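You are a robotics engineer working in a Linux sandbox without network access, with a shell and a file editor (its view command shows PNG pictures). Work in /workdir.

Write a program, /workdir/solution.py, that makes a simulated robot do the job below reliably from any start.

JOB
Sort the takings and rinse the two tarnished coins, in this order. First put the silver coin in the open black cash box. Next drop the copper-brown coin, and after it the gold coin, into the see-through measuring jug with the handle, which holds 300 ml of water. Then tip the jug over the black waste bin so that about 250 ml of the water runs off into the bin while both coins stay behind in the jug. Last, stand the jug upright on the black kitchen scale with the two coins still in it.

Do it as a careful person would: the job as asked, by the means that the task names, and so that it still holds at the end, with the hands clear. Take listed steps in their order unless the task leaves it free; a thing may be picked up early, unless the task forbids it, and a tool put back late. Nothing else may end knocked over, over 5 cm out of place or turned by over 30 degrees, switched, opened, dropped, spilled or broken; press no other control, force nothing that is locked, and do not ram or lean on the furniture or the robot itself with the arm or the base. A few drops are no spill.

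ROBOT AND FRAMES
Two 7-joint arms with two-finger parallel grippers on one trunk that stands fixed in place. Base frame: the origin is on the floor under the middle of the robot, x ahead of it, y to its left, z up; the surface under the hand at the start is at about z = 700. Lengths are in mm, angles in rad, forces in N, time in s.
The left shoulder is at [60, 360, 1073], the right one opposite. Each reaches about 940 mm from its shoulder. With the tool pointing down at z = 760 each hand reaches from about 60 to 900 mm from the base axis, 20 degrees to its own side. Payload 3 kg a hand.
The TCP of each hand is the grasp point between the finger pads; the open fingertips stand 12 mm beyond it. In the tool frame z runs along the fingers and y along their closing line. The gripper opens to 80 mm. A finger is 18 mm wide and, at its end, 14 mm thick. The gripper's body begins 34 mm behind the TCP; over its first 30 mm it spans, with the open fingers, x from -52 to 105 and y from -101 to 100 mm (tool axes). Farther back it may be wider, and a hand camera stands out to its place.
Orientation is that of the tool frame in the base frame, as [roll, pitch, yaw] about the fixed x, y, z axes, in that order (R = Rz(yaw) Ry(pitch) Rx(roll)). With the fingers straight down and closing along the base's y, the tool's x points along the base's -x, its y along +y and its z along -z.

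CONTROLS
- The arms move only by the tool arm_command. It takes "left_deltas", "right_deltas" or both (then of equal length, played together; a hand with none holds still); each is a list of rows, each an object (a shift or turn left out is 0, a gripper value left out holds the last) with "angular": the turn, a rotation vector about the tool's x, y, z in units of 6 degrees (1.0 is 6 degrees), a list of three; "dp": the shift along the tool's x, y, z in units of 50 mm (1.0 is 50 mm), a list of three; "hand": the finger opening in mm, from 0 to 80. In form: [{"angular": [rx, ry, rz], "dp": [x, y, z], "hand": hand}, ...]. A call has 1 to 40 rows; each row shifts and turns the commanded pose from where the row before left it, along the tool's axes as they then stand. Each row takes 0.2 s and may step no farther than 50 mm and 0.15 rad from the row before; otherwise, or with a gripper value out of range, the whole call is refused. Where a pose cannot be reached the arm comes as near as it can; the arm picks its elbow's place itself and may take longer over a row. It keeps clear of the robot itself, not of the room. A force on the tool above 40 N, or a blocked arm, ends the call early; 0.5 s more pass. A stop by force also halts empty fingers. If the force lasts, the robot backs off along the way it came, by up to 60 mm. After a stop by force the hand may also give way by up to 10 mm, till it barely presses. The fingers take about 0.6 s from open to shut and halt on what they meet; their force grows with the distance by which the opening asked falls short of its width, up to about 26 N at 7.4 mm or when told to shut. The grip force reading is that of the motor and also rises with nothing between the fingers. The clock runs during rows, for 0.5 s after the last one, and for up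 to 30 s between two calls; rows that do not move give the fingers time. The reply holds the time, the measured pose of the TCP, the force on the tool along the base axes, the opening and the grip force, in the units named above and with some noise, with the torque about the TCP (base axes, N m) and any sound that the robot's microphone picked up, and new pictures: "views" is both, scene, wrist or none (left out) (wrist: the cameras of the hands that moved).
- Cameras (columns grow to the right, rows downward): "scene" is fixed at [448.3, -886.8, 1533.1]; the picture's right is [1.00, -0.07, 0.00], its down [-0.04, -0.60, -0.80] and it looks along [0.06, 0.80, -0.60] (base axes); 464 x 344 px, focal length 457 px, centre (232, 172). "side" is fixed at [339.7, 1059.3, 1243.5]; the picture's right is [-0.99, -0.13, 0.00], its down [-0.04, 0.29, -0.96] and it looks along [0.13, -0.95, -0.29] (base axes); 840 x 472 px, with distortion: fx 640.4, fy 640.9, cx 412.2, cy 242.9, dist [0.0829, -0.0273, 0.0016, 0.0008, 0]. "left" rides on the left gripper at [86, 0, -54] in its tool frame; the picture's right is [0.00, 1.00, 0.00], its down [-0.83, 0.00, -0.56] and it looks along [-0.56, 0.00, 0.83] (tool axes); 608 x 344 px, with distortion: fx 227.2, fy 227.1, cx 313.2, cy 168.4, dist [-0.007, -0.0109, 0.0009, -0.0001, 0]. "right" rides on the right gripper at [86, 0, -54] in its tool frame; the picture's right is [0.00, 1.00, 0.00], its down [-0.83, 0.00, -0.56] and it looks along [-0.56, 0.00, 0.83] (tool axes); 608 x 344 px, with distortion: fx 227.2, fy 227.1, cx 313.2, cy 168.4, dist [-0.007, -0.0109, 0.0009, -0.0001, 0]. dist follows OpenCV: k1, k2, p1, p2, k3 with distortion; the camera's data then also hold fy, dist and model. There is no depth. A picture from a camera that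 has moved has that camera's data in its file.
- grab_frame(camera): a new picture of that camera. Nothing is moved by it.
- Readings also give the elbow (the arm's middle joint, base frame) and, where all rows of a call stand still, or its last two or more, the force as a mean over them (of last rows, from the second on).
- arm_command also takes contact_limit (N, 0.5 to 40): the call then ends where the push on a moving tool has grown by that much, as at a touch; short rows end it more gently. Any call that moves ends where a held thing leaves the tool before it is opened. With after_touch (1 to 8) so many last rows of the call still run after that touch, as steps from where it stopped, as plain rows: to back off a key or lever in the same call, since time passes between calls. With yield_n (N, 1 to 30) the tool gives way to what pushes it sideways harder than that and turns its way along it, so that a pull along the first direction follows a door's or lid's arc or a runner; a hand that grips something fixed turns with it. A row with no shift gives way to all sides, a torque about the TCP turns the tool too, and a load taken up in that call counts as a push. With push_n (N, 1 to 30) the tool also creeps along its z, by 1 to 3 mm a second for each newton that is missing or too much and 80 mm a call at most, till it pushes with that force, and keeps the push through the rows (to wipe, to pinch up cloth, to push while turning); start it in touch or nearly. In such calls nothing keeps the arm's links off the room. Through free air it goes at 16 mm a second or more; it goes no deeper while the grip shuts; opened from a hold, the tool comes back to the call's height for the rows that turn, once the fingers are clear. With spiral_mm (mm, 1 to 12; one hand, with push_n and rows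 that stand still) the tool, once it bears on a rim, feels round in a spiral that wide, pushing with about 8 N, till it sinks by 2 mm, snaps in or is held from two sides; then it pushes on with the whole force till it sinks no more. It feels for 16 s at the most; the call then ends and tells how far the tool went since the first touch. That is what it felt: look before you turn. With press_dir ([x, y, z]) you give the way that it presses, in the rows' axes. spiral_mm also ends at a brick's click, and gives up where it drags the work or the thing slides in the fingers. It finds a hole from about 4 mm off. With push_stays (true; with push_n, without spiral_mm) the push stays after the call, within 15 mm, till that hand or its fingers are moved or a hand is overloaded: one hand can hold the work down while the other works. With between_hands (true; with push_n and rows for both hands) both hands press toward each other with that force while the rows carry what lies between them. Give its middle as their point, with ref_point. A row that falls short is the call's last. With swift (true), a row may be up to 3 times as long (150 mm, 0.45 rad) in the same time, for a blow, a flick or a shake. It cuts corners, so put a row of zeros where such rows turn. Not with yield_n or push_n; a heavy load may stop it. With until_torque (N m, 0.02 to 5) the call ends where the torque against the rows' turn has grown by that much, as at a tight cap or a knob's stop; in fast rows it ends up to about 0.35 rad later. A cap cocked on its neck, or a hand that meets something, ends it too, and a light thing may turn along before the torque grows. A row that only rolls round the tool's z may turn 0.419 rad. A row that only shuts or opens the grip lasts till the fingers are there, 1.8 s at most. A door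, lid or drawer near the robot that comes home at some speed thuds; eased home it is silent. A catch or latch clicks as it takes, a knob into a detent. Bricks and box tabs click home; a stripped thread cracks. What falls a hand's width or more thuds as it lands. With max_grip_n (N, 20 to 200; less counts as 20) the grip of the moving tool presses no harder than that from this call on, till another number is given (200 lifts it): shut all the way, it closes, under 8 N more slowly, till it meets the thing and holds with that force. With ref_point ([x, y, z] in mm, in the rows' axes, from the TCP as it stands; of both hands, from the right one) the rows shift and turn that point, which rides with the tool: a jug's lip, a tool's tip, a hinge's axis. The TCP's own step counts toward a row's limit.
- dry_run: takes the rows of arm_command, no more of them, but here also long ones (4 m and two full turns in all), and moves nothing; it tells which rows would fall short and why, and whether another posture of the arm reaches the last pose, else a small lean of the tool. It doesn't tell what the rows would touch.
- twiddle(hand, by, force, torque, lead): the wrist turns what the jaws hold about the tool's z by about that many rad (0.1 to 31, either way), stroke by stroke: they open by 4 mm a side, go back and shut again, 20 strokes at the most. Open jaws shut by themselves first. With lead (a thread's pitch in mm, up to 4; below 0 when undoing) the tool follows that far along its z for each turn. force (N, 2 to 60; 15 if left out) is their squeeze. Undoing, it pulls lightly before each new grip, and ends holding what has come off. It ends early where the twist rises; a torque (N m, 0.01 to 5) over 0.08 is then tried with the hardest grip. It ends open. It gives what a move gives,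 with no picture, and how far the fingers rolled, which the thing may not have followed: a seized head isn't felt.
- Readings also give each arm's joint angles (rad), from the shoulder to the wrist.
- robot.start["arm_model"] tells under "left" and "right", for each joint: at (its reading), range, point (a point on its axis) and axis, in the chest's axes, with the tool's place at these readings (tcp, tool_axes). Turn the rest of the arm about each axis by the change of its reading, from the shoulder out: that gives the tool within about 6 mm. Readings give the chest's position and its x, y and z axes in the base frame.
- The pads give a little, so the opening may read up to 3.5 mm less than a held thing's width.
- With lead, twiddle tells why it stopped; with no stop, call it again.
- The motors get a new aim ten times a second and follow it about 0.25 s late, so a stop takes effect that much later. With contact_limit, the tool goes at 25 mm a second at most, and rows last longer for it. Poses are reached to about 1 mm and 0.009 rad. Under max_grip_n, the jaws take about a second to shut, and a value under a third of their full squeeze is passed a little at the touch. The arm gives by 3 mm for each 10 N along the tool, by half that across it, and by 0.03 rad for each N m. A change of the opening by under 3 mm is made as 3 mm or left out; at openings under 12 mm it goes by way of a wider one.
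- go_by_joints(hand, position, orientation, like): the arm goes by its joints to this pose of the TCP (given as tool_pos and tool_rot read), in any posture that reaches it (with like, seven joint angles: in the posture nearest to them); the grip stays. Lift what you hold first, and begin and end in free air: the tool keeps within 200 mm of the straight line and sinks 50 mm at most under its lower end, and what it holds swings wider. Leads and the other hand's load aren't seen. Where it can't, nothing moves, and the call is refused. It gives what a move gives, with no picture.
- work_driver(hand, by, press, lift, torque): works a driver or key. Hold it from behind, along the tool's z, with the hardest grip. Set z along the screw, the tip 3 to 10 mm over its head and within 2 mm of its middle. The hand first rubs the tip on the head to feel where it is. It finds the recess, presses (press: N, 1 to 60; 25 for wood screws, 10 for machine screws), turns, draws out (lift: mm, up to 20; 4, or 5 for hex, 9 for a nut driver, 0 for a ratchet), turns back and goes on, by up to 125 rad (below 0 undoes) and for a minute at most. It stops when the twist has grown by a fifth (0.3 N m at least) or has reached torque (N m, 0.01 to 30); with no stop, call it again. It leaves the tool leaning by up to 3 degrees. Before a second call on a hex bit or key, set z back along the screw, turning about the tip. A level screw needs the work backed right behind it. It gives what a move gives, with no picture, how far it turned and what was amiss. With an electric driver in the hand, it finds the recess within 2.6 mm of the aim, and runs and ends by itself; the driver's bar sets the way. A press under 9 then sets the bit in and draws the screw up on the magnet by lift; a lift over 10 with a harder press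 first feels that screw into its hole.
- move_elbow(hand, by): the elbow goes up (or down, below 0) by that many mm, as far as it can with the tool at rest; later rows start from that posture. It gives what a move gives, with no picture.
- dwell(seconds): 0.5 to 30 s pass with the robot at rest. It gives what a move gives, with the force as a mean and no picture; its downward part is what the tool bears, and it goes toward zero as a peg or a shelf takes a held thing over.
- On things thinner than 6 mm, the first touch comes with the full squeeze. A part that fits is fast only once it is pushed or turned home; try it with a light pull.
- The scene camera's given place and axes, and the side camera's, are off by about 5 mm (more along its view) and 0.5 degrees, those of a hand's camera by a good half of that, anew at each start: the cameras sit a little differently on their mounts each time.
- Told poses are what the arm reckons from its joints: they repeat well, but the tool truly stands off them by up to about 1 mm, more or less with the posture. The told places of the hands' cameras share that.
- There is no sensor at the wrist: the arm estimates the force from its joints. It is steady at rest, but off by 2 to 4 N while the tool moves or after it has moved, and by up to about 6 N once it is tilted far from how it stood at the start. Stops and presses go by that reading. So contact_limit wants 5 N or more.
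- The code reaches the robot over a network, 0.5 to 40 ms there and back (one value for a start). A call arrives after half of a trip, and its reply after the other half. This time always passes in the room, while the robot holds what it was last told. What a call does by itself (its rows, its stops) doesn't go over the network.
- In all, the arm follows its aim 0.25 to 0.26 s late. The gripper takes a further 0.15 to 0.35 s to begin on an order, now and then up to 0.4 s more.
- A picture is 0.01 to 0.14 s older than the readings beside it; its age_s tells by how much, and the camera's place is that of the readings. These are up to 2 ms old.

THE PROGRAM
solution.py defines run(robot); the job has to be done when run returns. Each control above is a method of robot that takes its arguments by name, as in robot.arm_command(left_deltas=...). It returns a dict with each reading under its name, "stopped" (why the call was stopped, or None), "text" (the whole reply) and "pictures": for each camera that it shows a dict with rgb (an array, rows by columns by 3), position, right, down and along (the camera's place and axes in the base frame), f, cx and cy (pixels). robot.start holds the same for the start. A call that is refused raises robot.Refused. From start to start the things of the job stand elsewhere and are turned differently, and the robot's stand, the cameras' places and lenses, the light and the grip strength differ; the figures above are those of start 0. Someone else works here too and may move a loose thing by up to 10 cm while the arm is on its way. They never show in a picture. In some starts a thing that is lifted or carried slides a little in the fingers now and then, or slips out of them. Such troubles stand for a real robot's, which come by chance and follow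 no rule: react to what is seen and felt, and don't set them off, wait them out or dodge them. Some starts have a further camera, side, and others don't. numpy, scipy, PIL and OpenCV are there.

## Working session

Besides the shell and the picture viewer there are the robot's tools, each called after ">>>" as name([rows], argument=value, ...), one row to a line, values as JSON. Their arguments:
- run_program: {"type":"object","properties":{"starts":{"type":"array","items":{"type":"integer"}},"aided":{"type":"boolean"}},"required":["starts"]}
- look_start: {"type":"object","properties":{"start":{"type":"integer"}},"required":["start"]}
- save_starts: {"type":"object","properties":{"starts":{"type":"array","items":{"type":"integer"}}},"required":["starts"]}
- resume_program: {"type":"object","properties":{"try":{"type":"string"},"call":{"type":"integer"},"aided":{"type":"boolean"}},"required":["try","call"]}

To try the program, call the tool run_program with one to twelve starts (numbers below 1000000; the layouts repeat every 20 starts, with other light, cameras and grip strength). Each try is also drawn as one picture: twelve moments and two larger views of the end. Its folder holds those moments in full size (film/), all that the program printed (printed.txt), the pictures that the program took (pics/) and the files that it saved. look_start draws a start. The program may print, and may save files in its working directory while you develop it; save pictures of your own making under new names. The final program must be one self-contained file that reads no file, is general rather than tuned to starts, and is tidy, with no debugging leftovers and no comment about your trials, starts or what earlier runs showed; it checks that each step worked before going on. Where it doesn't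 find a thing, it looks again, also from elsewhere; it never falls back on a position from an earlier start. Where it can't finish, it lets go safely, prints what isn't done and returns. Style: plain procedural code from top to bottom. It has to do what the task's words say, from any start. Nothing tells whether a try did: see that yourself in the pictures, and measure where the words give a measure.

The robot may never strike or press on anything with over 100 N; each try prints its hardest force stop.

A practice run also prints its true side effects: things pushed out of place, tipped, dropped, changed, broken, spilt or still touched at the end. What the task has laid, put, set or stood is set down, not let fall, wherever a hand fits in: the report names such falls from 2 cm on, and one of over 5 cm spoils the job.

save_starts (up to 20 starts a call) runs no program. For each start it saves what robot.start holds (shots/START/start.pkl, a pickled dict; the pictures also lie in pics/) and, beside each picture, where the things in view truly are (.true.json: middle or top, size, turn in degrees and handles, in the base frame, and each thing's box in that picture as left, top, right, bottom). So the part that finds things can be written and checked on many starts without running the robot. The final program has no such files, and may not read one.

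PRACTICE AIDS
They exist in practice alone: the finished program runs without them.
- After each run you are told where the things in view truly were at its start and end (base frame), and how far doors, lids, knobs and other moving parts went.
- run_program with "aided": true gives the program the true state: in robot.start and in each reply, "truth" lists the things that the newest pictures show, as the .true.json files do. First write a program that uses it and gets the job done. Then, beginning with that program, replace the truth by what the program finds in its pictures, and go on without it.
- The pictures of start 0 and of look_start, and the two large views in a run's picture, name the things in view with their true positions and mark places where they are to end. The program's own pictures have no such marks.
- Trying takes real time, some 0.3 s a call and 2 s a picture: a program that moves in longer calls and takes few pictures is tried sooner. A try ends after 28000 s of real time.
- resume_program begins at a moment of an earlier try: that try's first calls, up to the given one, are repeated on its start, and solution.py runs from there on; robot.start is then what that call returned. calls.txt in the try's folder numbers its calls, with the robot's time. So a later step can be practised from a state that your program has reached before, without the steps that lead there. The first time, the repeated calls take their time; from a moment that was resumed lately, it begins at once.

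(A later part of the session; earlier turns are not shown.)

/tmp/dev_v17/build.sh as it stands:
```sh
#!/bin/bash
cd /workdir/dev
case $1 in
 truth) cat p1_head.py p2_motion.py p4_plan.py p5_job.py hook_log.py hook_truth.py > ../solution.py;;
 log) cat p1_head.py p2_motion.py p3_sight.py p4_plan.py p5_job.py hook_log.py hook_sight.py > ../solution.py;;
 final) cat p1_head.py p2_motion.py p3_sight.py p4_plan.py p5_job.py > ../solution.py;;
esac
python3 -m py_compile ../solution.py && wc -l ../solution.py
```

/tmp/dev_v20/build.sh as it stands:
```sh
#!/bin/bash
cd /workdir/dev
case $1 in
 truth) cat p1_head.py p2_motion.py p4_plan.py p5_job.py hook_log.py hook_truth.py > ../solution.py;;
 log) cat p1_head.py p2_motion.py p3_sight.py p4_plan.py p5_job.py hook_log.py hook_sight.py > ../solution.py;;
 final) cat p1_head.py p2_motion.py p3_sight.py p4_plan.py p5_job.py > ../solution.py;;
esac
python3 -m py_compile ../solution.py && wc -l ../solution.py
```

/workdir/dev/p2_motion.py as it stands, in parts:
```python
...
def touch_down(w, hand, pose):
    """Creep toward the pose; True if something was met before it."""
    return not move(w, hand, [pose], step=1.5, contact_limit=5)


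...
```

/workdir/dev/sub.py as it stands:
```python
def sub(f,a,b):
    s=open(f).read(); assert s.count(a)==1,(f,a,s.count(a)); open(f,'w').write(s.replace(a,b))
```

>>> run_program(starts=[104], aided=true)

```text
start 104: the program ran to its end; ended at 291 s after 215 calls; force stops 1, the hardest at 40 N; side effects: none; picture: runs/030_start104/film.png
truly, at the start (base frame, mm): coin middle [447.0, 167.0, 701.0], turned -174.0 degrees; cash box middle [603.0, -239.0, 726.0], turned -23.0 degrees; coin middle [334.0, 40.0, 701.0], turned 114.0 degrees; measuring jug middle [560.0, 107.0, 772.0], turned 134.0 degrees; coin middle [640.0, 350.0, 701.0], turned -135.0 degrees; waste bin middle [856.0, 417.0, 835.0], turned -135.0 degrees; kitchen scale pan top [854.0, 37.0, 718.0], turned -135.0 degrees; cash box lid middle [653.0, -119.0, 834.0], turned to 105.0 degrees (shut 0.0, open 105.0)
truly, at the end (base frame, mm): coin middle [668.0, -265.0, 705.0], turned 56.0 degrees; cash box middle [603.0, -239.0, 727.0], turned -23.0 degrees; coin middle [890.0, 28.0, 723.0], turned -131.0 degrees; measuring jug middle [848.0, 51.0, 790.0], turned 140.0 degrees; coin middle [888.0, 22.0, 725.0], turned -56.0 degrees; waste bin middle [856.0, 417.0, 835.0], turned -135.0 degrees; kitchen scale pan top [854.0, 37.0, 718.0], turned -135.0 degrees
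truly, parts that move: cash box lid turns from 0 (shut) to 105 (open) degrees: 105 at the start, 105 to 105 on the way, 105 at the end; glass cleaner trigger turns from 0 (shut) to 20 (open) degrees: -0 at the start, -0 to -0 on the way, -0 at the end; kitchen scale tare button slides from 0 (shut) to 2 (open) mm: -0 at the start, -0 to -0 on the way, -0 at the end; cupboard door turns from 0 (shut) to 110 (open) degrees: 0 at the start, 0 to 0 on the way, 0 at the end; cash box key turns from 0 (shut) to 90 (open) degrees: 0 at the start, 0 to 0 on the way, 0 at the end; mailer lid turns from 0 (shut) to 125 (open) degrees: -0 at the start, -0 to -0 on the way, -0 at the end; equals key slides from 0 (shut) to 2 (open) mm: -0 at the start, -0 to -0 on the way, -0 at the end; top drawer slides from 0 (shut) to 380 (open) mm: 0 at the start, 0 to 0 on the way, 0 at the end
Done: the silver coin into the cash box
Done: the copper coin into the jug
Done: the gold coin into the jug
Done: pouring the water off
Done: the jug onto the scale
```

```bash
cd /workdir/dev; python3 sumr.py 030;  grep -v "TRUTH" ../runs/030_start104/trace.txt | sed -n 20,112p | cut -c1-165 | sed 's/<run//; s/move<//; s/<move_coin//'
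```

```text
== 030_start104 done 5 calls/time ['215', '291.1'] []
    check silver 9.2 silver e0.7 y0
    33 51.3 move<deliver_coin<move_coin<run right 16 [595.9, -252.3, 854.2] [3.142, 0.003, -1.974] F [-1.3, -1.8,  |  stopped in row 12 (right hand): the held thing left the tool; the commanded pose is now the measure
    arrived silver released False -> False calls 3 [595.0, -254.0, 705.0] silver e0.5 y0
    check copper 8.4 copper e1.2 y0
    76 101.1 move<reach<deliver_coin<move_coin right 30 [363.5, 47.9, 803.2] [-3.136, 0.004, 0.518] F [-1.1, 0.6,  |  stopped in row 6 (right hand): the held thing left the tool; the commanded pose is now the measured
    arrived copper released False -> False calls 3 [354.0, 45.0, 701.0] copper e0.4 y0
    95 125.5 move<reach<deliver_coin<move_coin right 11 [493.2, 78.0, 880.1] [3.141, -0.004, -2.965] F [0.7, -0.4, |  stopped in row 8 (right hand): the held thing left the tool; the commanded pose is now the measured
    arrived copper released False -> False calls 3 [468.0, 72.0, 701.0] copper e0.3 y0
    114 147.4 move<reach<deliver_coin<move_coin right 13 [550.3, 94.5, 939.7] [-3.138, 0.033, -2.796] F [0.0, -3.6 |  stopped in row 12 (right hand): the held thing left the tool; the commanded pose is now the measure
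    arrived copper released False -> True calls 5 [580.0, 108.0, 705.0]
    check jug 10.0 jug e3.8 y-2
    144 183.1 move<pick_up_coin<move_coin<run left 4 [641.5, 350.5, 757.4] [3.138, -0.002, 0.918] F [-0.8, 1.2, -0 |  stopped in row 4 (left hand): the held thing left the tool; the commanded pose is now the measured 
    arrived gold released False -> False calls 3 [639.0, 349.0, 701.0] gold e3.8 y0
    grip [-0.5 -0.   6.5] centre [844.  52. 840.] yaw 130 tilt 1.3 true ([843.0, 51.0, 837.0], 140.0, 1)
    check jug 11.2 jug e3.6 y-1
27 41.9 pick_up_coin right 4 [445.4, 167.1, 723.8] [3.14, 0.0, 0.393] F [1.2, -2.0, -2.0] w 19.9 q [0.42, 1.0, 0.56, 1.68, -0.76, 0.7, -2.15]  
28 43.4 pick_up_coin right 4 [445.8, 167.7, 756.8] [-3.136, -0.004, 0.393] F [-0.6, -0.6, 0.5] w 19.9 q [0.39, 0.93, 0.6, 1.72, -0.74, 0.72, -2.16
29 48.1 reach<deliver_coin right 18 [483.6, -123.9, 941.1] [3.138, -0.002, -1.126] F [-0.4, -0.1, 0.0] w 19.9 q [-0.17, 0.02, 0.68, 2.42, -0.02, 0.71,
  check box 0.0 box e0.9 y-0
33 51.3 deliver_coin right 16 [595.9, -252.3, 854.2] [3.142, 0.003, -1.974] F [-1.3, -1.8, -1.2] w 0.0 q [-0.21, 0.38, 0.4, 2.23, -0.26, 0.58, -0.
34 52.6 set_opening<coin_arrived<coin_arrived right 1 [595.9, -252.4, 853.8] [3.142, 0.003, -1.974] F [-1.2, -1.7, -1.1] w 41.8 q [-0.21, 0.38, 0.4, 2.23, 
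35 55.5 reach<travel<go_and_look right 10 [515.5, -252.0, 930.8] [3.142, 0.003, 3.141] F [0.9, -2.9, -1.2] w 41.8 q [-0.12, -0.01, 0.35, 2.49, 0.01, 0.66, 0.23]
  arrived silver released False -> False calls 3 [595.0, -254.0, 705.0] silver e0.5 y0
  PINCH silver [ 595. -254.    0.] -0.14 right [1.18 0.  ]
37 59.1 reach<travel<touch_coin right 10 [595.5, -253.5, 846.0] [3.14, -0.003, -1.958] F [0.5, 0.0, 0.1] w 41.8 q [-0.19, 0.39, 0.37, 2.23, -0.26, 0.56, -0.8]  
  check jug 6.3 jug e4.3 y-0
41 60.5 reach<touch_coin<pick_up_coin right 1 [594.6, -253.8, 845.8] [3.138, 0.005, -1.97] F [1.4, 1.0, 1.1] w 41.8 q [-0.2, 0.39, 0.38, 2.23, -0.25, 0.56, -0.8
  check silver 0.7 silver e1.1 y0
43 62.5 reach<touch_coin<pick_up_coin right 6 [595.8, -253.0, 743.9] [-3.138, -0.002, -1.961] F [-0.7, -1.1, -0.4] w 41.8 q [-0.08, 0.64, 0.24, 2.16, -0.4, 0.38
  check silver 0.7 silver e0.6 y0
45 64.3 reach<touch_coin<pick_up_coin right 4 [594.8, -252.6, 723.3] [-3.138, 0.0, -1.961] F [-0.3, -0.6, -0.2] w 41.8 q [-0.06, 0.69, 0.21, 2.14, -0.42, 0.34, 
46 65.0 reach<touch_coin<pick_up_coin right 1 [595.0, -254.1, 722.7] [3.136, -0.003, -1.971] F [0.0, -1.1, -0.4] w 41.8 q [-0.07, 0.69, 0.22, 2.14, -0.41, 0.36,
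47 65.7 reach<touch_coin<pick_up_coin right 1 [595.0, -252.9, 722.7] [-3.138, 0.0, -1.962] F [0.2, -1.8, -0.6] w 41.8 q [-0.06, 0.69, 0.21, 2.14, -0.42, 0.34, -
48 67.7 touch_down<touch_coin<pick_up_coin right 11 [594.8, -253.9, 716.5] [-3.14, -0.002, -1.962] F [-0.1, -1.7, -0.8] w 41.8 q [-0.06, 0.7, 0.2, 2.14, -0.42, 
49 69.3 set_opening<pick_up_coin right 1 [594.8, -253.9, 716.5] [-3.138, -0.002, -1.962] F [-0.1, -1.6, -1.0] w 19.9 q [-0.06, 0.7, 0.2, 2.14, -0.42, 0
50 70.6 pick_up_coin right 4 [594.6, -253.8, 728.0] [-3.14, -0.002, -1.962] F [0.8, -0.9, -0.6] w 19.9 q [-0.07, 0.68, 0.22, 2.15, -0.41, 0.35, -0
51 71.9 pick_up_coin right 4 [594.1, -252.7, 761.2] [3.14, 0.002, -1.962] F [-0.3, -0.9, 0.5] w 19.9 q [-0.11, 0.59, 0.27, 2.18, -0.38, 0.41, -0.7
52 72.9 reach<deliver_coin right 1 [594.4, -253.5, 760.5] [3.14, 0.002, -1.962] F [0.7, -1.0, 1.6] w 19.9 q [-0.11, 0.59, 0.27, 2.18, -0.38, 0.41, -0.
  check box 0.0 box e0.9 y-0
56 75.0 deliver_coin right 6 [667.1, -265.8, 751.8] [3.138, 0.004, -1.977] F [0.2, -0.5, 0.6] w 19.9 q [-0.12, 0.74, 0.26, 1.91, -0.35, 0.53, -0.7
57 76.9 deliver_coin right 7 [667.2, -265.3, 724.9] [-3.138, 0.0, -1.972] F [-0.7, -0.6, 1.1] w 19.9 q [-0.1, 0.81, 0.24, 1.88, -0.37, 0.49, -0.77
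58 78.0 set_opening<deliver_coin right 1 [667.2, -265.3, 724.9] [-3.138, 0.0, -1.972] F [-0.6, -0.6, 1.2] w 31.9 q [-0.1, 0.81, 0.24, 1.88, -0.37, 0.49
60 80.9 deliver_coin right 7 [666.7, -265.5, 833.6] [-3.138, 0.0, -1.972] F [0.0, -0.8, -0.4] w 31.9 q [-0.16, 0.56, 0.32, 1.97, -0.29, 0.65, -0.8
  arrived silver released True -> True calls 1 [668.0, -265.0, 705.0] 
  PINCH copper [328.  46.   0.] 0.0 right [4.19 0.  ]
62 82.7 set_opening<touch_coin<pick_up_coin right 1 [666.7, -265.3, 833.5] [-3.138, 0.0, -1.972] F [0.0, -0.7, -0.4] w 41.9 q [-0.16, 0.57, 0.32, 1.96, -0.
63 88.1 reach<travel<touch_coin right 23 [328.1, 45.8, 842.1] [-3.14, 0.002, 1.047] F [-0.4, -1.6, 0.3] w 41.9 q [0.08, 0.39, 0.84, 2.41, -0.59, 0.54, -2.78]  
  check jug 0.8 jug e4.1 y-0
67 89.3 reach<touch_coin<pick_up_coin right 1 [327.5, 47.1, 841.9] [-3.138, 0.002, 1.044] F [0.5, -1.0, -0.8] w 41.9 q [0.08, 0.4, 0.85, 2.41, -0.59, 0.54, -2.7
  check copper 8.4 copper e1.2 y0
69 91.4 reach<touch_coin<pick_up_coin right 6 [332.9, 40.3, 740.1] [3.138, 0.0, 1.052] F [0.2, -0.4, -0.2] w 41.9 q [0.31, 0.65, 0.53, 2.32, -0.92, 0.4, -2.56] 
  check copper 0.0 copper e1.2 y0
71 93.1 reach<touch_coin<pick_up_coin right 4 [333.3, 39.7, 719.1] [3.138, 0.002, 1.044] F [-1.7, -2.0, 0.3] w 41.9 q [0.35, 0.7, 0.48, 2.28, -0.97, 0.37, -2.52
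72 95.2 touch_down<touch_coin<pick_up_coin right 11 [333.0, 39.8, 712.6] [3.14, 0.002, 1.044] F [-1.4, -0.7, 0.3] w 41.9 q [0.36, 0.72, 0.47, 2.27, -0.99, 0.36,
73 96.8 set_opening<pick_up_coin right 1 [333.1, 39.4, 712.6] [-3.14, -0.005, 1.044] F [-1.7, -1.5, 0.1] w 24.4 q [0.36, 0.72, 0.46, 2.28, -1.0, 0.35, 
74 98.1 pick_up_coin right 4 [332.4, 40.1, 723.5] [3.138, 0.002, 1.052] F [0.3, -1.7, -2.1] w 24.4 q [0.34, 0.69, 0.49, 2.29, -0.96, 0.38, -2.53] 
75 99.4 pick_up_coin right 4 [333.2, 39.9, 757.1] [-3.136, 0.005, 1.043] F [0.5, -2.5, -0.1] w 24.4 q [0.26, 0.61, 0.59, 2.34, -0.87, 0.43, -2.6] 
76 101.1 reach<deliver_coin right 30 [363.5, 47.9, 803.2] [-3.136, 0.004, 0.518] F [-1.1, 0.6, 0.1] w 0.0 q [0.23, 0.5, 0.63, 2.32, -0.64, 0.49, -2.28
77 102.4 set_opening<coin_arrived<coin_arrived right 1 [363.5, 47.8, 803.2] [-3.136, 0.004, 0.518] F [-1.6, 0.1, 0.2] w 42.4 q [0.23, 0.5, 0.63, 2.32, -0.6
78 108.8 reach<travel<go_and_look right 28 [282.9, 47.8, 929.8] [3.14, 0.005, 3.141] F [-0.1, -0.5, -0.8] w 42.4 q [0.62, -0.02, 0.45, 2.51, 0.01, 0.65, 1.06]  
  arrived copper released False -> False calls 3 [354.0, 45.0, 701.0] copper e0.4 y0
  PINCH copper [354.  45.   0.] 0.0 right [0. 0.]
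80 111.0 reach<travel<touch_coin right 4 [354.1, 44.6, 841.2] [3.142, -0.007, -3.136] F [0.7, 1.7, 0.9] w 42.4 q [0.57, 0.3, 0.34, 2.39, -0.2, 0.48, 1.08]  
  check jug 1.9 jug e3.9 y-0
84 112.3 reach<touch_coin<pick_up_coin right 1 [354.3, 45.7, 842.2] [3.141, 0.003, 3.137] F [0.6, 0.0, 1.0] w 42.4 q [0.58, 0.29, 0.34, 2.39, -0.22, 0.48, 1.1] 
  check copper 0.9 copper e0.6 y0
86 114.2 reach<touch_coin<pick_up_coin right 6 [353.2, 44.5, 740.4] [-3.14, 0.0, -3.136] F [-0.5, -0.8, -0.1] w 42.4 q [0.7, 0.57, 0.18, 2.32, -0.37, 0.28, 1.21
  check copper 0.0 copper e0.6 y0
88 116.0 reach<touch_coin<pick_up_coin right 4 [354.4, 46.0, 719.5] [-3.138, 0.0, 3.137] F [0.4, -0.6, -0.6] w 42.4 q [0.73, 0.63, 0.15, 2.29, -0.38, 0.25, 1.23
89 116.7 reach<touch_coin<pick_up_coin right 1 [353.7, 45.0, 718.5] [3.138, 0.0, -3.14] F [1.0, -1.0, -0.5] w 42.4 q [0.73, 0.63, 0.15, 2.3, -0.39, 0.23, 1.23] 
90 117.4 reach<touch_coin<pick_up_coin right 1 [353.9, 45.9, 719.3] [3.138, 0.0, 3.142] F [-0.6, -1.1, -0.4] w 42.4 q [0.73, 0.63, 0.16, 2.3, -0.39, 0.24, 1.23]
91 119.5 touch_down<touch_coin<pick_up_coin right 11 [354.1, 45.7, 712.4] [3.14, 0.0, 3.142] F [-0.4, -0.7, 0.1] w 42.4 q [0.74, 0.65, 0.14, 2.29, -0.39, 0.23, 
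92 120.6 set_opening<pick_up_coin right 1 [354.1, 45.8, 712.5] [-3.135, 0.0, -3.142] F [-0.7, -0.6, -0.1] w 24.2 q [0.74, 0.65, 0.14, 2.28, -0.39, 0.24
93 121.9 pick_up_coin right 4 [353.9, 45.6, 723.7] [3.14, 0.0, 3.141] F [0.4, -0.9, -1.6] w 24.2 q [0.72, 0.61, 0.16, 2.3, -0.38, 0.24, 1.22]  
94 123.2 pick_up_coin right 4 [352.9, 44.9, 757.5] [3.14, 0.0, 3.141] F [1.2, -0.5, -0.7] w 24.4 q [0.68, 0.52, 0.21, 2.34, -0.35, 0.3, 1.19]  
95 125.5 reach<deliver_coin right 11 [493.2, 78.0, 880.1] [3.141, -0.004, -2.965] F [0.7, -0.4, -1.3] w 0.0 q [0.48, 0.48, 0.33, 1.96, -0.22, 0.74, 0.
96 126.8 set_opening<coin_arrived<coin_arrived right 1 [493.2, 78.2, 880.2] [3.141, -0.002, -2.965] F [-0.1, -0.6, -1.1] w 41.7 q [0.48, 0.48, 0.33, 1.96, 
97 128.3 reach<travel<go_and_look right 4 [412.4, 77.6, 930.6] [3.14, -0.002, -3.14] F [0.8, -1.5, -1.8] w 41.7 q [0.52, 0.24, 0.37, 2.16, -0.12, 0.76, 0.98]  
  arrived copper released False -> False calls 3 [468.0, 72.0, 701.0] copper e0.3 y0
  PINCH copper [468.  72.   0.] -0.89 right [0.92 0.26]
99 131.6 reach<travel<touch_coin right 8 [450.4, 48.5, 839.3] [-3.133, 0.259, -2.224] F [-0.6, -0.6, 1.5] w 41.7 q [0.38, 0.42, 0.36, 2.31, -0.5, 0.2, 0.25]  
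  check jug 5.0 jug e4.4 y3
103 132.8 reach<touch_coin<pick_up_coin right 1 [450.6, 49.9, 839.6] [3.136, 0.26, -2.229] F [-0.9, -0.2, 1.7] w 41.7 q [0.36, 0.43, 0.38, 2.31, -0.48, 0.2, 0.2
  check copper 0.9 copper e0.7 y0
105 134.8 reach<touch_coin<pick_up_coin right 6 [466.7, 69.8, 740.9] [3.141, 0.262, -2.227] F [-0.1, -1.5, 1.6] w 41.7 q [0.57, 0.71, 0.15, 2.12, -0.59, 0.06, 0
  check copper 0.7 copper e1.0 y0
107 136.4 reach<touch_coin<pick_up_coin right 4 [469.8, 76.4, 720.8] [3.141, 0.262, -2.227] F [0.3, -2.2, 1.6] w 41.7 q [0.6, 0.78, 0.12, 2.07, -0.59, 0.05, 0.3
108 137.2 reach<touch_coin<pick_up_coin right 1 [471.1, 76.5, 720.6] [-3.137, 0.256, -2.218] F [1.2, -0.2, 1.0] w 41.7 q [0.6, 0.78, 0.13, 2.07, -0.59, 0.06, 0.
109 137.9 reach<touch_coin<pick_up_coin right 1 [470.7, 77.2, 721.1] [3.136, 0.258, -2.227] F [1.2, -1.3, 0.2] w 41.7 q [0.59, 0.78, 0.14, 2.07, -0.58, 0.06, 0.
110 140.0 touch_down<touch_coin<pick_up_coin right 11 [470.8, 77.3, 714.3] [3.138, 0.258, -2.227] F [0.4, -1.0, 1.3] w 41.7 q [0.6, 0.8, 0.13, 2.06, -0.59, 0.05
111 141.6 set_opening<pick_up_coin right 1 [470.8, 77.3, 714.3] [3.138, 0.258, -2.227] F [0.4, -1.0, 1.2] w 24.3 q [0.6, 0.8, 0.13, 2.06, -0.59, 0.05, 
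112 142.9 pick_up_coin right 4 [468.4, 73.7, 724.9] [-3.138, 0.264, -2.225] F [1.6, -0.4, -0.2] w 24.3 q [0.61, 0.76, 0.12, 2.09, -0.59, 0.04, 0.3
113 144.2 pick_up_coin right 4 [463.3, 67.8, 758.2] [3.14, 0.262, -2.227] F [3.3, -1.7, 0.9] w 24.3 q [0.55, 0.66, 0.18, 2.16, -0.57, 0.09, 0.33] 
114 147.4 reach<deliver_coin right 13 [550.3, 94.5, 939.7] [-3.138, 0.033, -2.796] F [0.0, -3.6, -0.9] w 0.0 q [0.41, 0.52, 0.39, 1.74, -0.26, 0.9, 0.
115 148.5 set_opening<coin_arrived<coin_arrived right 1 [550.4, 94.2, 939.5] [-3.138, 0.033, -2.796] F [1.2, -2.5, -0.4] w 42.4 q [0.41, 0.52, 0.39, 1.74, 
116 150.1 reach<travel<go_and_look right 4 [469.6, 93.7, 930.5] [3.14, -0.002, 3.136] F [0.2, -0.8, -1.7] w 42.4 q [0.48, 0.38, 0.38, 1.97, -0.18, 0.83, 0.96]  
118 151.9 reach<travel<go_and_look right 4 [595.9, 100.8, 930.2] [-3.14, 0.002, -3.135] F [-0.1, -0.4, -1.2] w 42.4 q [0.46, 0.65, 0.31, 1.52, -0.22, 1.0, 0.83]
  arrived copper released False -> True calls 5 [580.0, 108.0, 705.0] 
  PINCH gold [638. 360.   0.] 0.0 left [0. 0.]
120 157.2 reach<travel<park right 18 [520.1, -559.8, 1279.3] [-3.14, 0.349, -1.892] F [2.3, -1.0, 2.1] w 42.4 q [-0.08, -0.14, -0.43, 1.7, 0.28, 1.63, -1.74]  
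121 158.3 set_opening<touch_coin<pick_up_coin left 1 [522.2, 560.5, 1279.2] [-3.14, 0.349, 1.887] F [-0.6, 0.4, 0.8] w 42.0 q [-0.18, -0.13, -0.34, 1.69, 0
122 161.9 reach<travel<touch_coin left 12 [637.4, 360.3, 841.6] [3.14, 0.0, -3.142] F [0.7, 1.5, 1.1] w 42.0 q [0.05, 0.44, -0.05, 2.12, 0.04, 0.58, -0.03]  
  check jug 10.0 jug e3.8 y-2
126 163.1 reach<touch_coin<pick_up_coin left 1 [638.5, 360.5, 842.9] [3.14, 0.0, -3.142] F [-0.2, 1.0, 0.1] w 42.0 q [0.05, 0.44, -0.05, 2.12, 0.04, 0.59, -0.03
  check gold 3.4 gold e7.2 y0
128 165.1 reach<touch_coin<pick_up_coin left 6 [637.2, 355.9, 739.1] [-3.141, -0.002, -3.142] F [-0.3, -0.3, 2.0] w 42.0 q [0.04, 0.68, -0.03, 2.06, 0.05, 0.4, 
  check gold 6.3 gold e1.0 y0
130 167.2 touch_coin<pick_up_coin left 6 [637.4, 357.2, 842.4] [3.14, 0.0, -3.142] F [-0.8, 1.3, -0.8] w 42.0 q [0.05, 0.44, -0.05, 2.12, 0.04, 0.58, 
```

```bash
cd /workdir/dev; grep "stopped" ../runs/030_start104/trace.txt | grep -v "left the tool" | sed 's/q \[.*\] stopped/stopped/' | cut -c1-330; grep -v "TRUTH" ../runs/030_start104/trace.txt | tail -42 | cut -c1-145 | sed 's/<run//; s/move<//; s/<move_coin//'; head -7 ../runs/030_start104/trace.txt | tail -1 | cut -c1-200
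```

```text
25 39.0 move<touch_down<touch_coin<pick_up_coin right 11 [445.7, 167.5, 712.5] [3.138, -0.004, 0.393] F [0.1, -1.6, -0.3] w 42.0 stopped in row 8 (right hand): the force on the tool changed by as much as was asked; the commanded pose now lies on the row's line, as far along as the tool got 
48 67.7 move<touch_down<touch_coin<pick_up_coin right 11 [594.8, -253.9, 716.5] [-3.14, -0.002, -1.962] F [-0.1, -1.7, -0.8] w 41.8 stopped in row 8 (right hand): the force on the tool passed its limit at 40 N (the readings are from after the stop); the commanded pose is now the measured one 
72 95.2 move<touch_down<touch_coin<pick_up_coin right 11 [333.0, 39.8, 712.6] [3.14, 0.002, 1.044] F [-1.4, -0.7, 0.3] w 41.9 stopped in row 8 (right hand): the force on the tool changed by as much as was asked; the commanded pose now lies on the row's line, as far along as the tool got 
91 119.5 move<touch_down<touch_coin<pick_up_coin right 11 [354.1, 45.7, 712.4] [3.14, 0.0, 3.142] F [-0.4, -0.7, 0.1] w 42.4 stopped in row 8 (right hand): the force on the tool changed by as much as was asked; the commanded pose now lies on the row's line, as far along as the tool got 
110 140.0 move<touch_down<touch_coin<pick_up_coin right 11 [470.8, 77.3, 714.3] [3.138, 0.258, -2.227] F [0.4, -1.0, 1.3] w 41.7 stopped in row 8 (right hand): the force on the tool changed by as much as was asked; the commanded pose now lies on the row's line, as far along as the tool got 
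141 179.5 move<touch_down<touch_coin<pick_up_coin left 11 [641.7, 350.8, 712.5] [3.14, 0.0, 0.918] F [0.5, 0.9, 1.6] w 42.0 stopped in row 7 (left hand): the force on the tool changed by as much as was asked; the commanded pose now lies on the row's line, as far along as the tool got 
158 198.8 move<touch_down<touch_coin<pick_up_coin left 11 [638.4, 352.4, 712.5] [3.138, -0.002, 3.14] F [0.3, 0.9, 1.5] w 41.8 stopped in row 8 (left hand): the force on the tool changed by as much as was asked; the commanded pose now lies on the row's line, as far along as the tool got 
210 281.9 move<touch_down<stand_jug<weigh_jug left 20 [807.6, 101.4, 841.8] [3.067, -0.002, 0.697] F [-0.7, 0.5, 0.3] w 46.2 stopped in row 11 (left hand): the force on the tool changed by as much as was asked; the commanded pose now lies on the row's line, as far along as the tool got 
168 211.7 set_opening<deliver_coin left 1 [572.6, 108.1, 832.8] [3.137, -0.005, -2.096] F [-0.3, -0.5, 1.4] w 33.8 q [0.55, 0.45, -
170 214.7 deliver_coin left 7 [572.6, 108.1, 943.2] [3.137, -0.005, -2.096] F [-0.4, 0.2, -0.3] w 33.8 q [0.56, 0.23, -0.11, 2
  arrived gold released True -> True calls 1 [568.0, 111.0, 707.0] 
172 219.8 set_opening<take_jug<get_jug<bring_over_bin left 1 [572.6, 108.2, 943.0] [3.137, -0.005, -2.096] F [-0.5, 0.2, -0.3] w 76.3 q [0.56, 0.
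173 225.8 reach<travel<take_jug left 26 [513.7, 154.4, 942.8] [3.136, -0.002, 0.775] F [0.9, 0.3, 1.0] w 76.3 q [0.29, 0.04, 0.14, 2.39, -0.
174 226.5 reach<take_jug<get_jug left 1 [513.8, 155.2, 944.2] [-3.135, -0.002, 0.768] F [0.6, 0.1, 1.4] w 76.3 q [0.29, 0.04, 0.13, 2.38, -0
  check jug 6.5 jug e3.1 y-1
176 228.1 reach<take_jug<get_jug left 4 [518.3, 152.3, 875.5] [3.14, 0.0, 0.758] F [0.9, 0.7, 1.2] w 76.3 q [0.29, 0.2, 0.13, 2.39, -0.05, 0
  check jug 1.8 jug e1.9 y-1
178 229.1 reach<take_jug<get_jug left 1 [518.1, 152.2, 872.6] [3.138, 0.0, 0.749] F [0.5, 0.3, 2.0] w 76.3 q [0.29, 0.21, 0.13, 2.39, -0.05,
179 229.8 reach<take_jug<get_jug left 1 [518.7, 153.6, 872.1] [-3.14, 0.003, 0.744] F [-0.9, 0.5, 0.6] w 76.3 q [0.28, 0.21, 0.13, 2.39, -0.
180 233.0 take_jug<get_jug<bring_over_bin left 13 [518.8, 154.1, 814.7] [-3.14, 0.003, 0.744] F [0.4, 1.0, 2.5] w 76.3 q [0.33, 0.35, 0.08, 
181 234.6 set_opening<take_jug<get_jug<bring_over_bin left 1 [518.7, 154.1, 814.9] [3.14, 0.004, 0.742] F [-0.6, 2.0, 2.4] w 48.4 q [0.33, 0.35, 
182 236.1 take_jug<get_jug<bring_over_bin left 5 [518.4, 152.9, 823.6] [-3.131, -0.004, 0.745] F [-0.9, 0.4, -5.8] w 47.9 q [0.34, 0.33, 0.0
183 237.6 take_jug<get_jug<bring_over_bin left 5 [518.9, 153.4, 861.1] [3.133, -0.004, 0.744] F [-0.5, -0.2, -6.6] w 47.9 q [0.32, 0.23, 0.1
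  grip [-1.3  0.  -1.3] centre [561. 108. 820.] yaw 133 tilt 1.1 true ([560.0, 108.0, 816.0], 135.0, 2)
185 244.0 reach<carry_jug<bring_over_bin left 27 [778.0, 274.7, 1111.2] [3.122, 0.004, -2.618] F [-1.2, 0.8, -4.0] w 47.9 q [0.27, 0.6, -0.2
  grip [ 0.9 -0.  -0. ] centre [ 746.  330. 1068.] yaw -60 tilt 1.2 true ([748.0, 328.0, 1066.0], -58.0, 1)
  check bin 0.0 bin e7.2 y0
189 247.9 reach<tip_jug<bring_over_bin left 15 [876.1, 302.0, 1168.8] [-2.386, -0.003, -2.618] F [-2.0, -0.9, -3.8] w 47.9 q [-0.08, 0.75, 0
190 248.6 reach<tip_jug<bring_over_bin left 1 [876.5, 301.7, 1170.6] [-2.379, -0.01, -2.618] F [-2.0, 0.3, -3.9] w 47.9 q [-0.08, 0.75, 0.04
191 249.3 reach<tip_jug<bring_over_bin left 1 [875.7, 302.0, 1171.1] [-2.381, 0.002, -2.618] F [-0.7, -0.2, -3.4] w 47.9 q [-0.08, 0.74, 0.0
  check bin 0.0 bin e7.2 y0
  grip [ 0.3  0.  -2.3] centre [ 868.  316. 1098.] yaw -60 tilt 46.1 true ([870.0, 312.0, 1096.0], -57.0, 46)
195 254.1 reach<tip_jug<pour_off left 20 [872.0, 326.7, 1164.7] [-2.105, 0.003, -2.616] F [0.0, -1.0, -3.5] w 47.9 q [-0.18, 0.66, 0.11, 1.1
  grip [-0.1  0.  -2.7] centre [ 874.  323. 1090.] yaw -60 tilt 62.1 true ([877.0, 319.0, 1089.0], -56.0, 62)
197 257.2 reach<tip_jug<pour_off left 13 [861.1, 344.5, 1154.5] [-1.929, 0.0, -2.613] F [-0.2, -1.0, -0.3] w 47.9 q [-0.29, 0.62, 0.19, 1.28
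  grip [-0.4 -0.  -2.5] centre [ 870.  329. 1082.] yaw -60 tilt 72.3 true ([872.0, 326.0, 1082.0], -53.0, 72)
199 259.4 reach<tip_jug<pour_off left 8 [854.7, 357.3, 1147.6] [-1.833, -0.003, -2.62] F [-0.1, -1.4, 0.0] w 47.9 q [-0.35, 0.62, 0.22, 1.32
  grip [-0.3  0.  -1.9] centre [ 867.  335. 1077.] yaw -59 tilt 78.0 true ([869.0, 332.0, 1077.0], -49.0, 78)
202 266.8 reach<tip_jug<pour_off left 11 [882.6, 307.7, 1168.6] [-2.323, 0.0, -2.616] F [-1.7, 0.5, 0.0] w 47.9 q [-0.08, 0.76, 0.02, 0.9, 0
203 269.7 reach<tip_jug<pour_off left 12 [778.0, 273.7, 1111.3] [3.091, 0.005, -2.622] F [0.4, 2.0, -1.2] w 47.9 q [0.29, 0.63, -0.25, 1.07,
204 276.4 reach<carry_jug<weigh_jug left 27 [804.0, 99.3, 889.5] [3.091, -0.001, 0.703] F [-0.9, -0.4, -0.2] w 46.2 q [0.23, 0.99, 0.18, 1.0
  grip [-0.5 -0.   6.5] centre [844.  52. 840.] yaw 130 tilt 1.3 true ([843.0, 51.0, 837.0], 140.0, 1)
  check scale 4.4 scale e6.4 y-1
209 279.1 stand_jug<weigh_jug left 9 [808.1, 101.5, 853.7] [3.066, 0.005, 0.696] F [-1.5, -0.2, -1.1] w 46.2 q [0.22, 1.04, 0.19, 1.03, 
210 281.9 touch_down<stand_jug<weigh_jug left 20 [807.6, 101.4, 841.8] [3.067, -0.002, 0.697] F [-0.7, 0.5, 0.3] w 46.2 q [0.22, 1.06, 0.19,
211 283.0 set_opening<stand_jug<weigh_jug left 1 [808.1, 101.4, 841.9] [3.067, -0.002, 0.697] F [-0.3, 1.2, 1.6] w 52.2 q [0.22, 1.06, 0.19, 
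212 284.1 set_opening<stand_jug<weigh_jug left 1 [808.1, 101.4, 842.0] [3.067, -0.002, 0.697] F [-0.2, 1.2, 1.6] w 74.2 q [0.22, 1.06, 0.19, 
213 287.0 stand_jug<weigh_jug left 12 [804.7, 104.4, 971.8] [3.067, -0.002, 0.697] F [-0.2, 0.7, -0.8] w 74.2 q [0.2, 0.88, 0.21, 1.01, 
  check jug 11.2 jug e3.6 y-1
215 291.1 reach<travel<park left 15 [521.0, 561.0, 1281.3] [3.141, 0.352, 1.895] F [0.5, -2.6, 0.0] w 74.2 q [-0.4, -0.13, -0.14, 1.69, 0.33
  SURVEY missing [] ['bin e7.2 y0', 'jug e3.1 y0', 'scale e2.5 y-0', 'box e0.9 y-0', 'silver e9.4 y0', 'gold e10.2 y0', 'copper e9.2 y0'] {'bin': [857.44, 424.02, 0.0], 'jug': [570.45, 99.82, 2.34], '
```

```bash
cd /workdir/dev; python3 - <<'EOF'
from sub import sub
sub('p2_motion.py','step=1.5, contact_limit=5','step=1.1, contact_limit=5')
EOF
./build.sh final
```

```text
1490 ../solution.py
```

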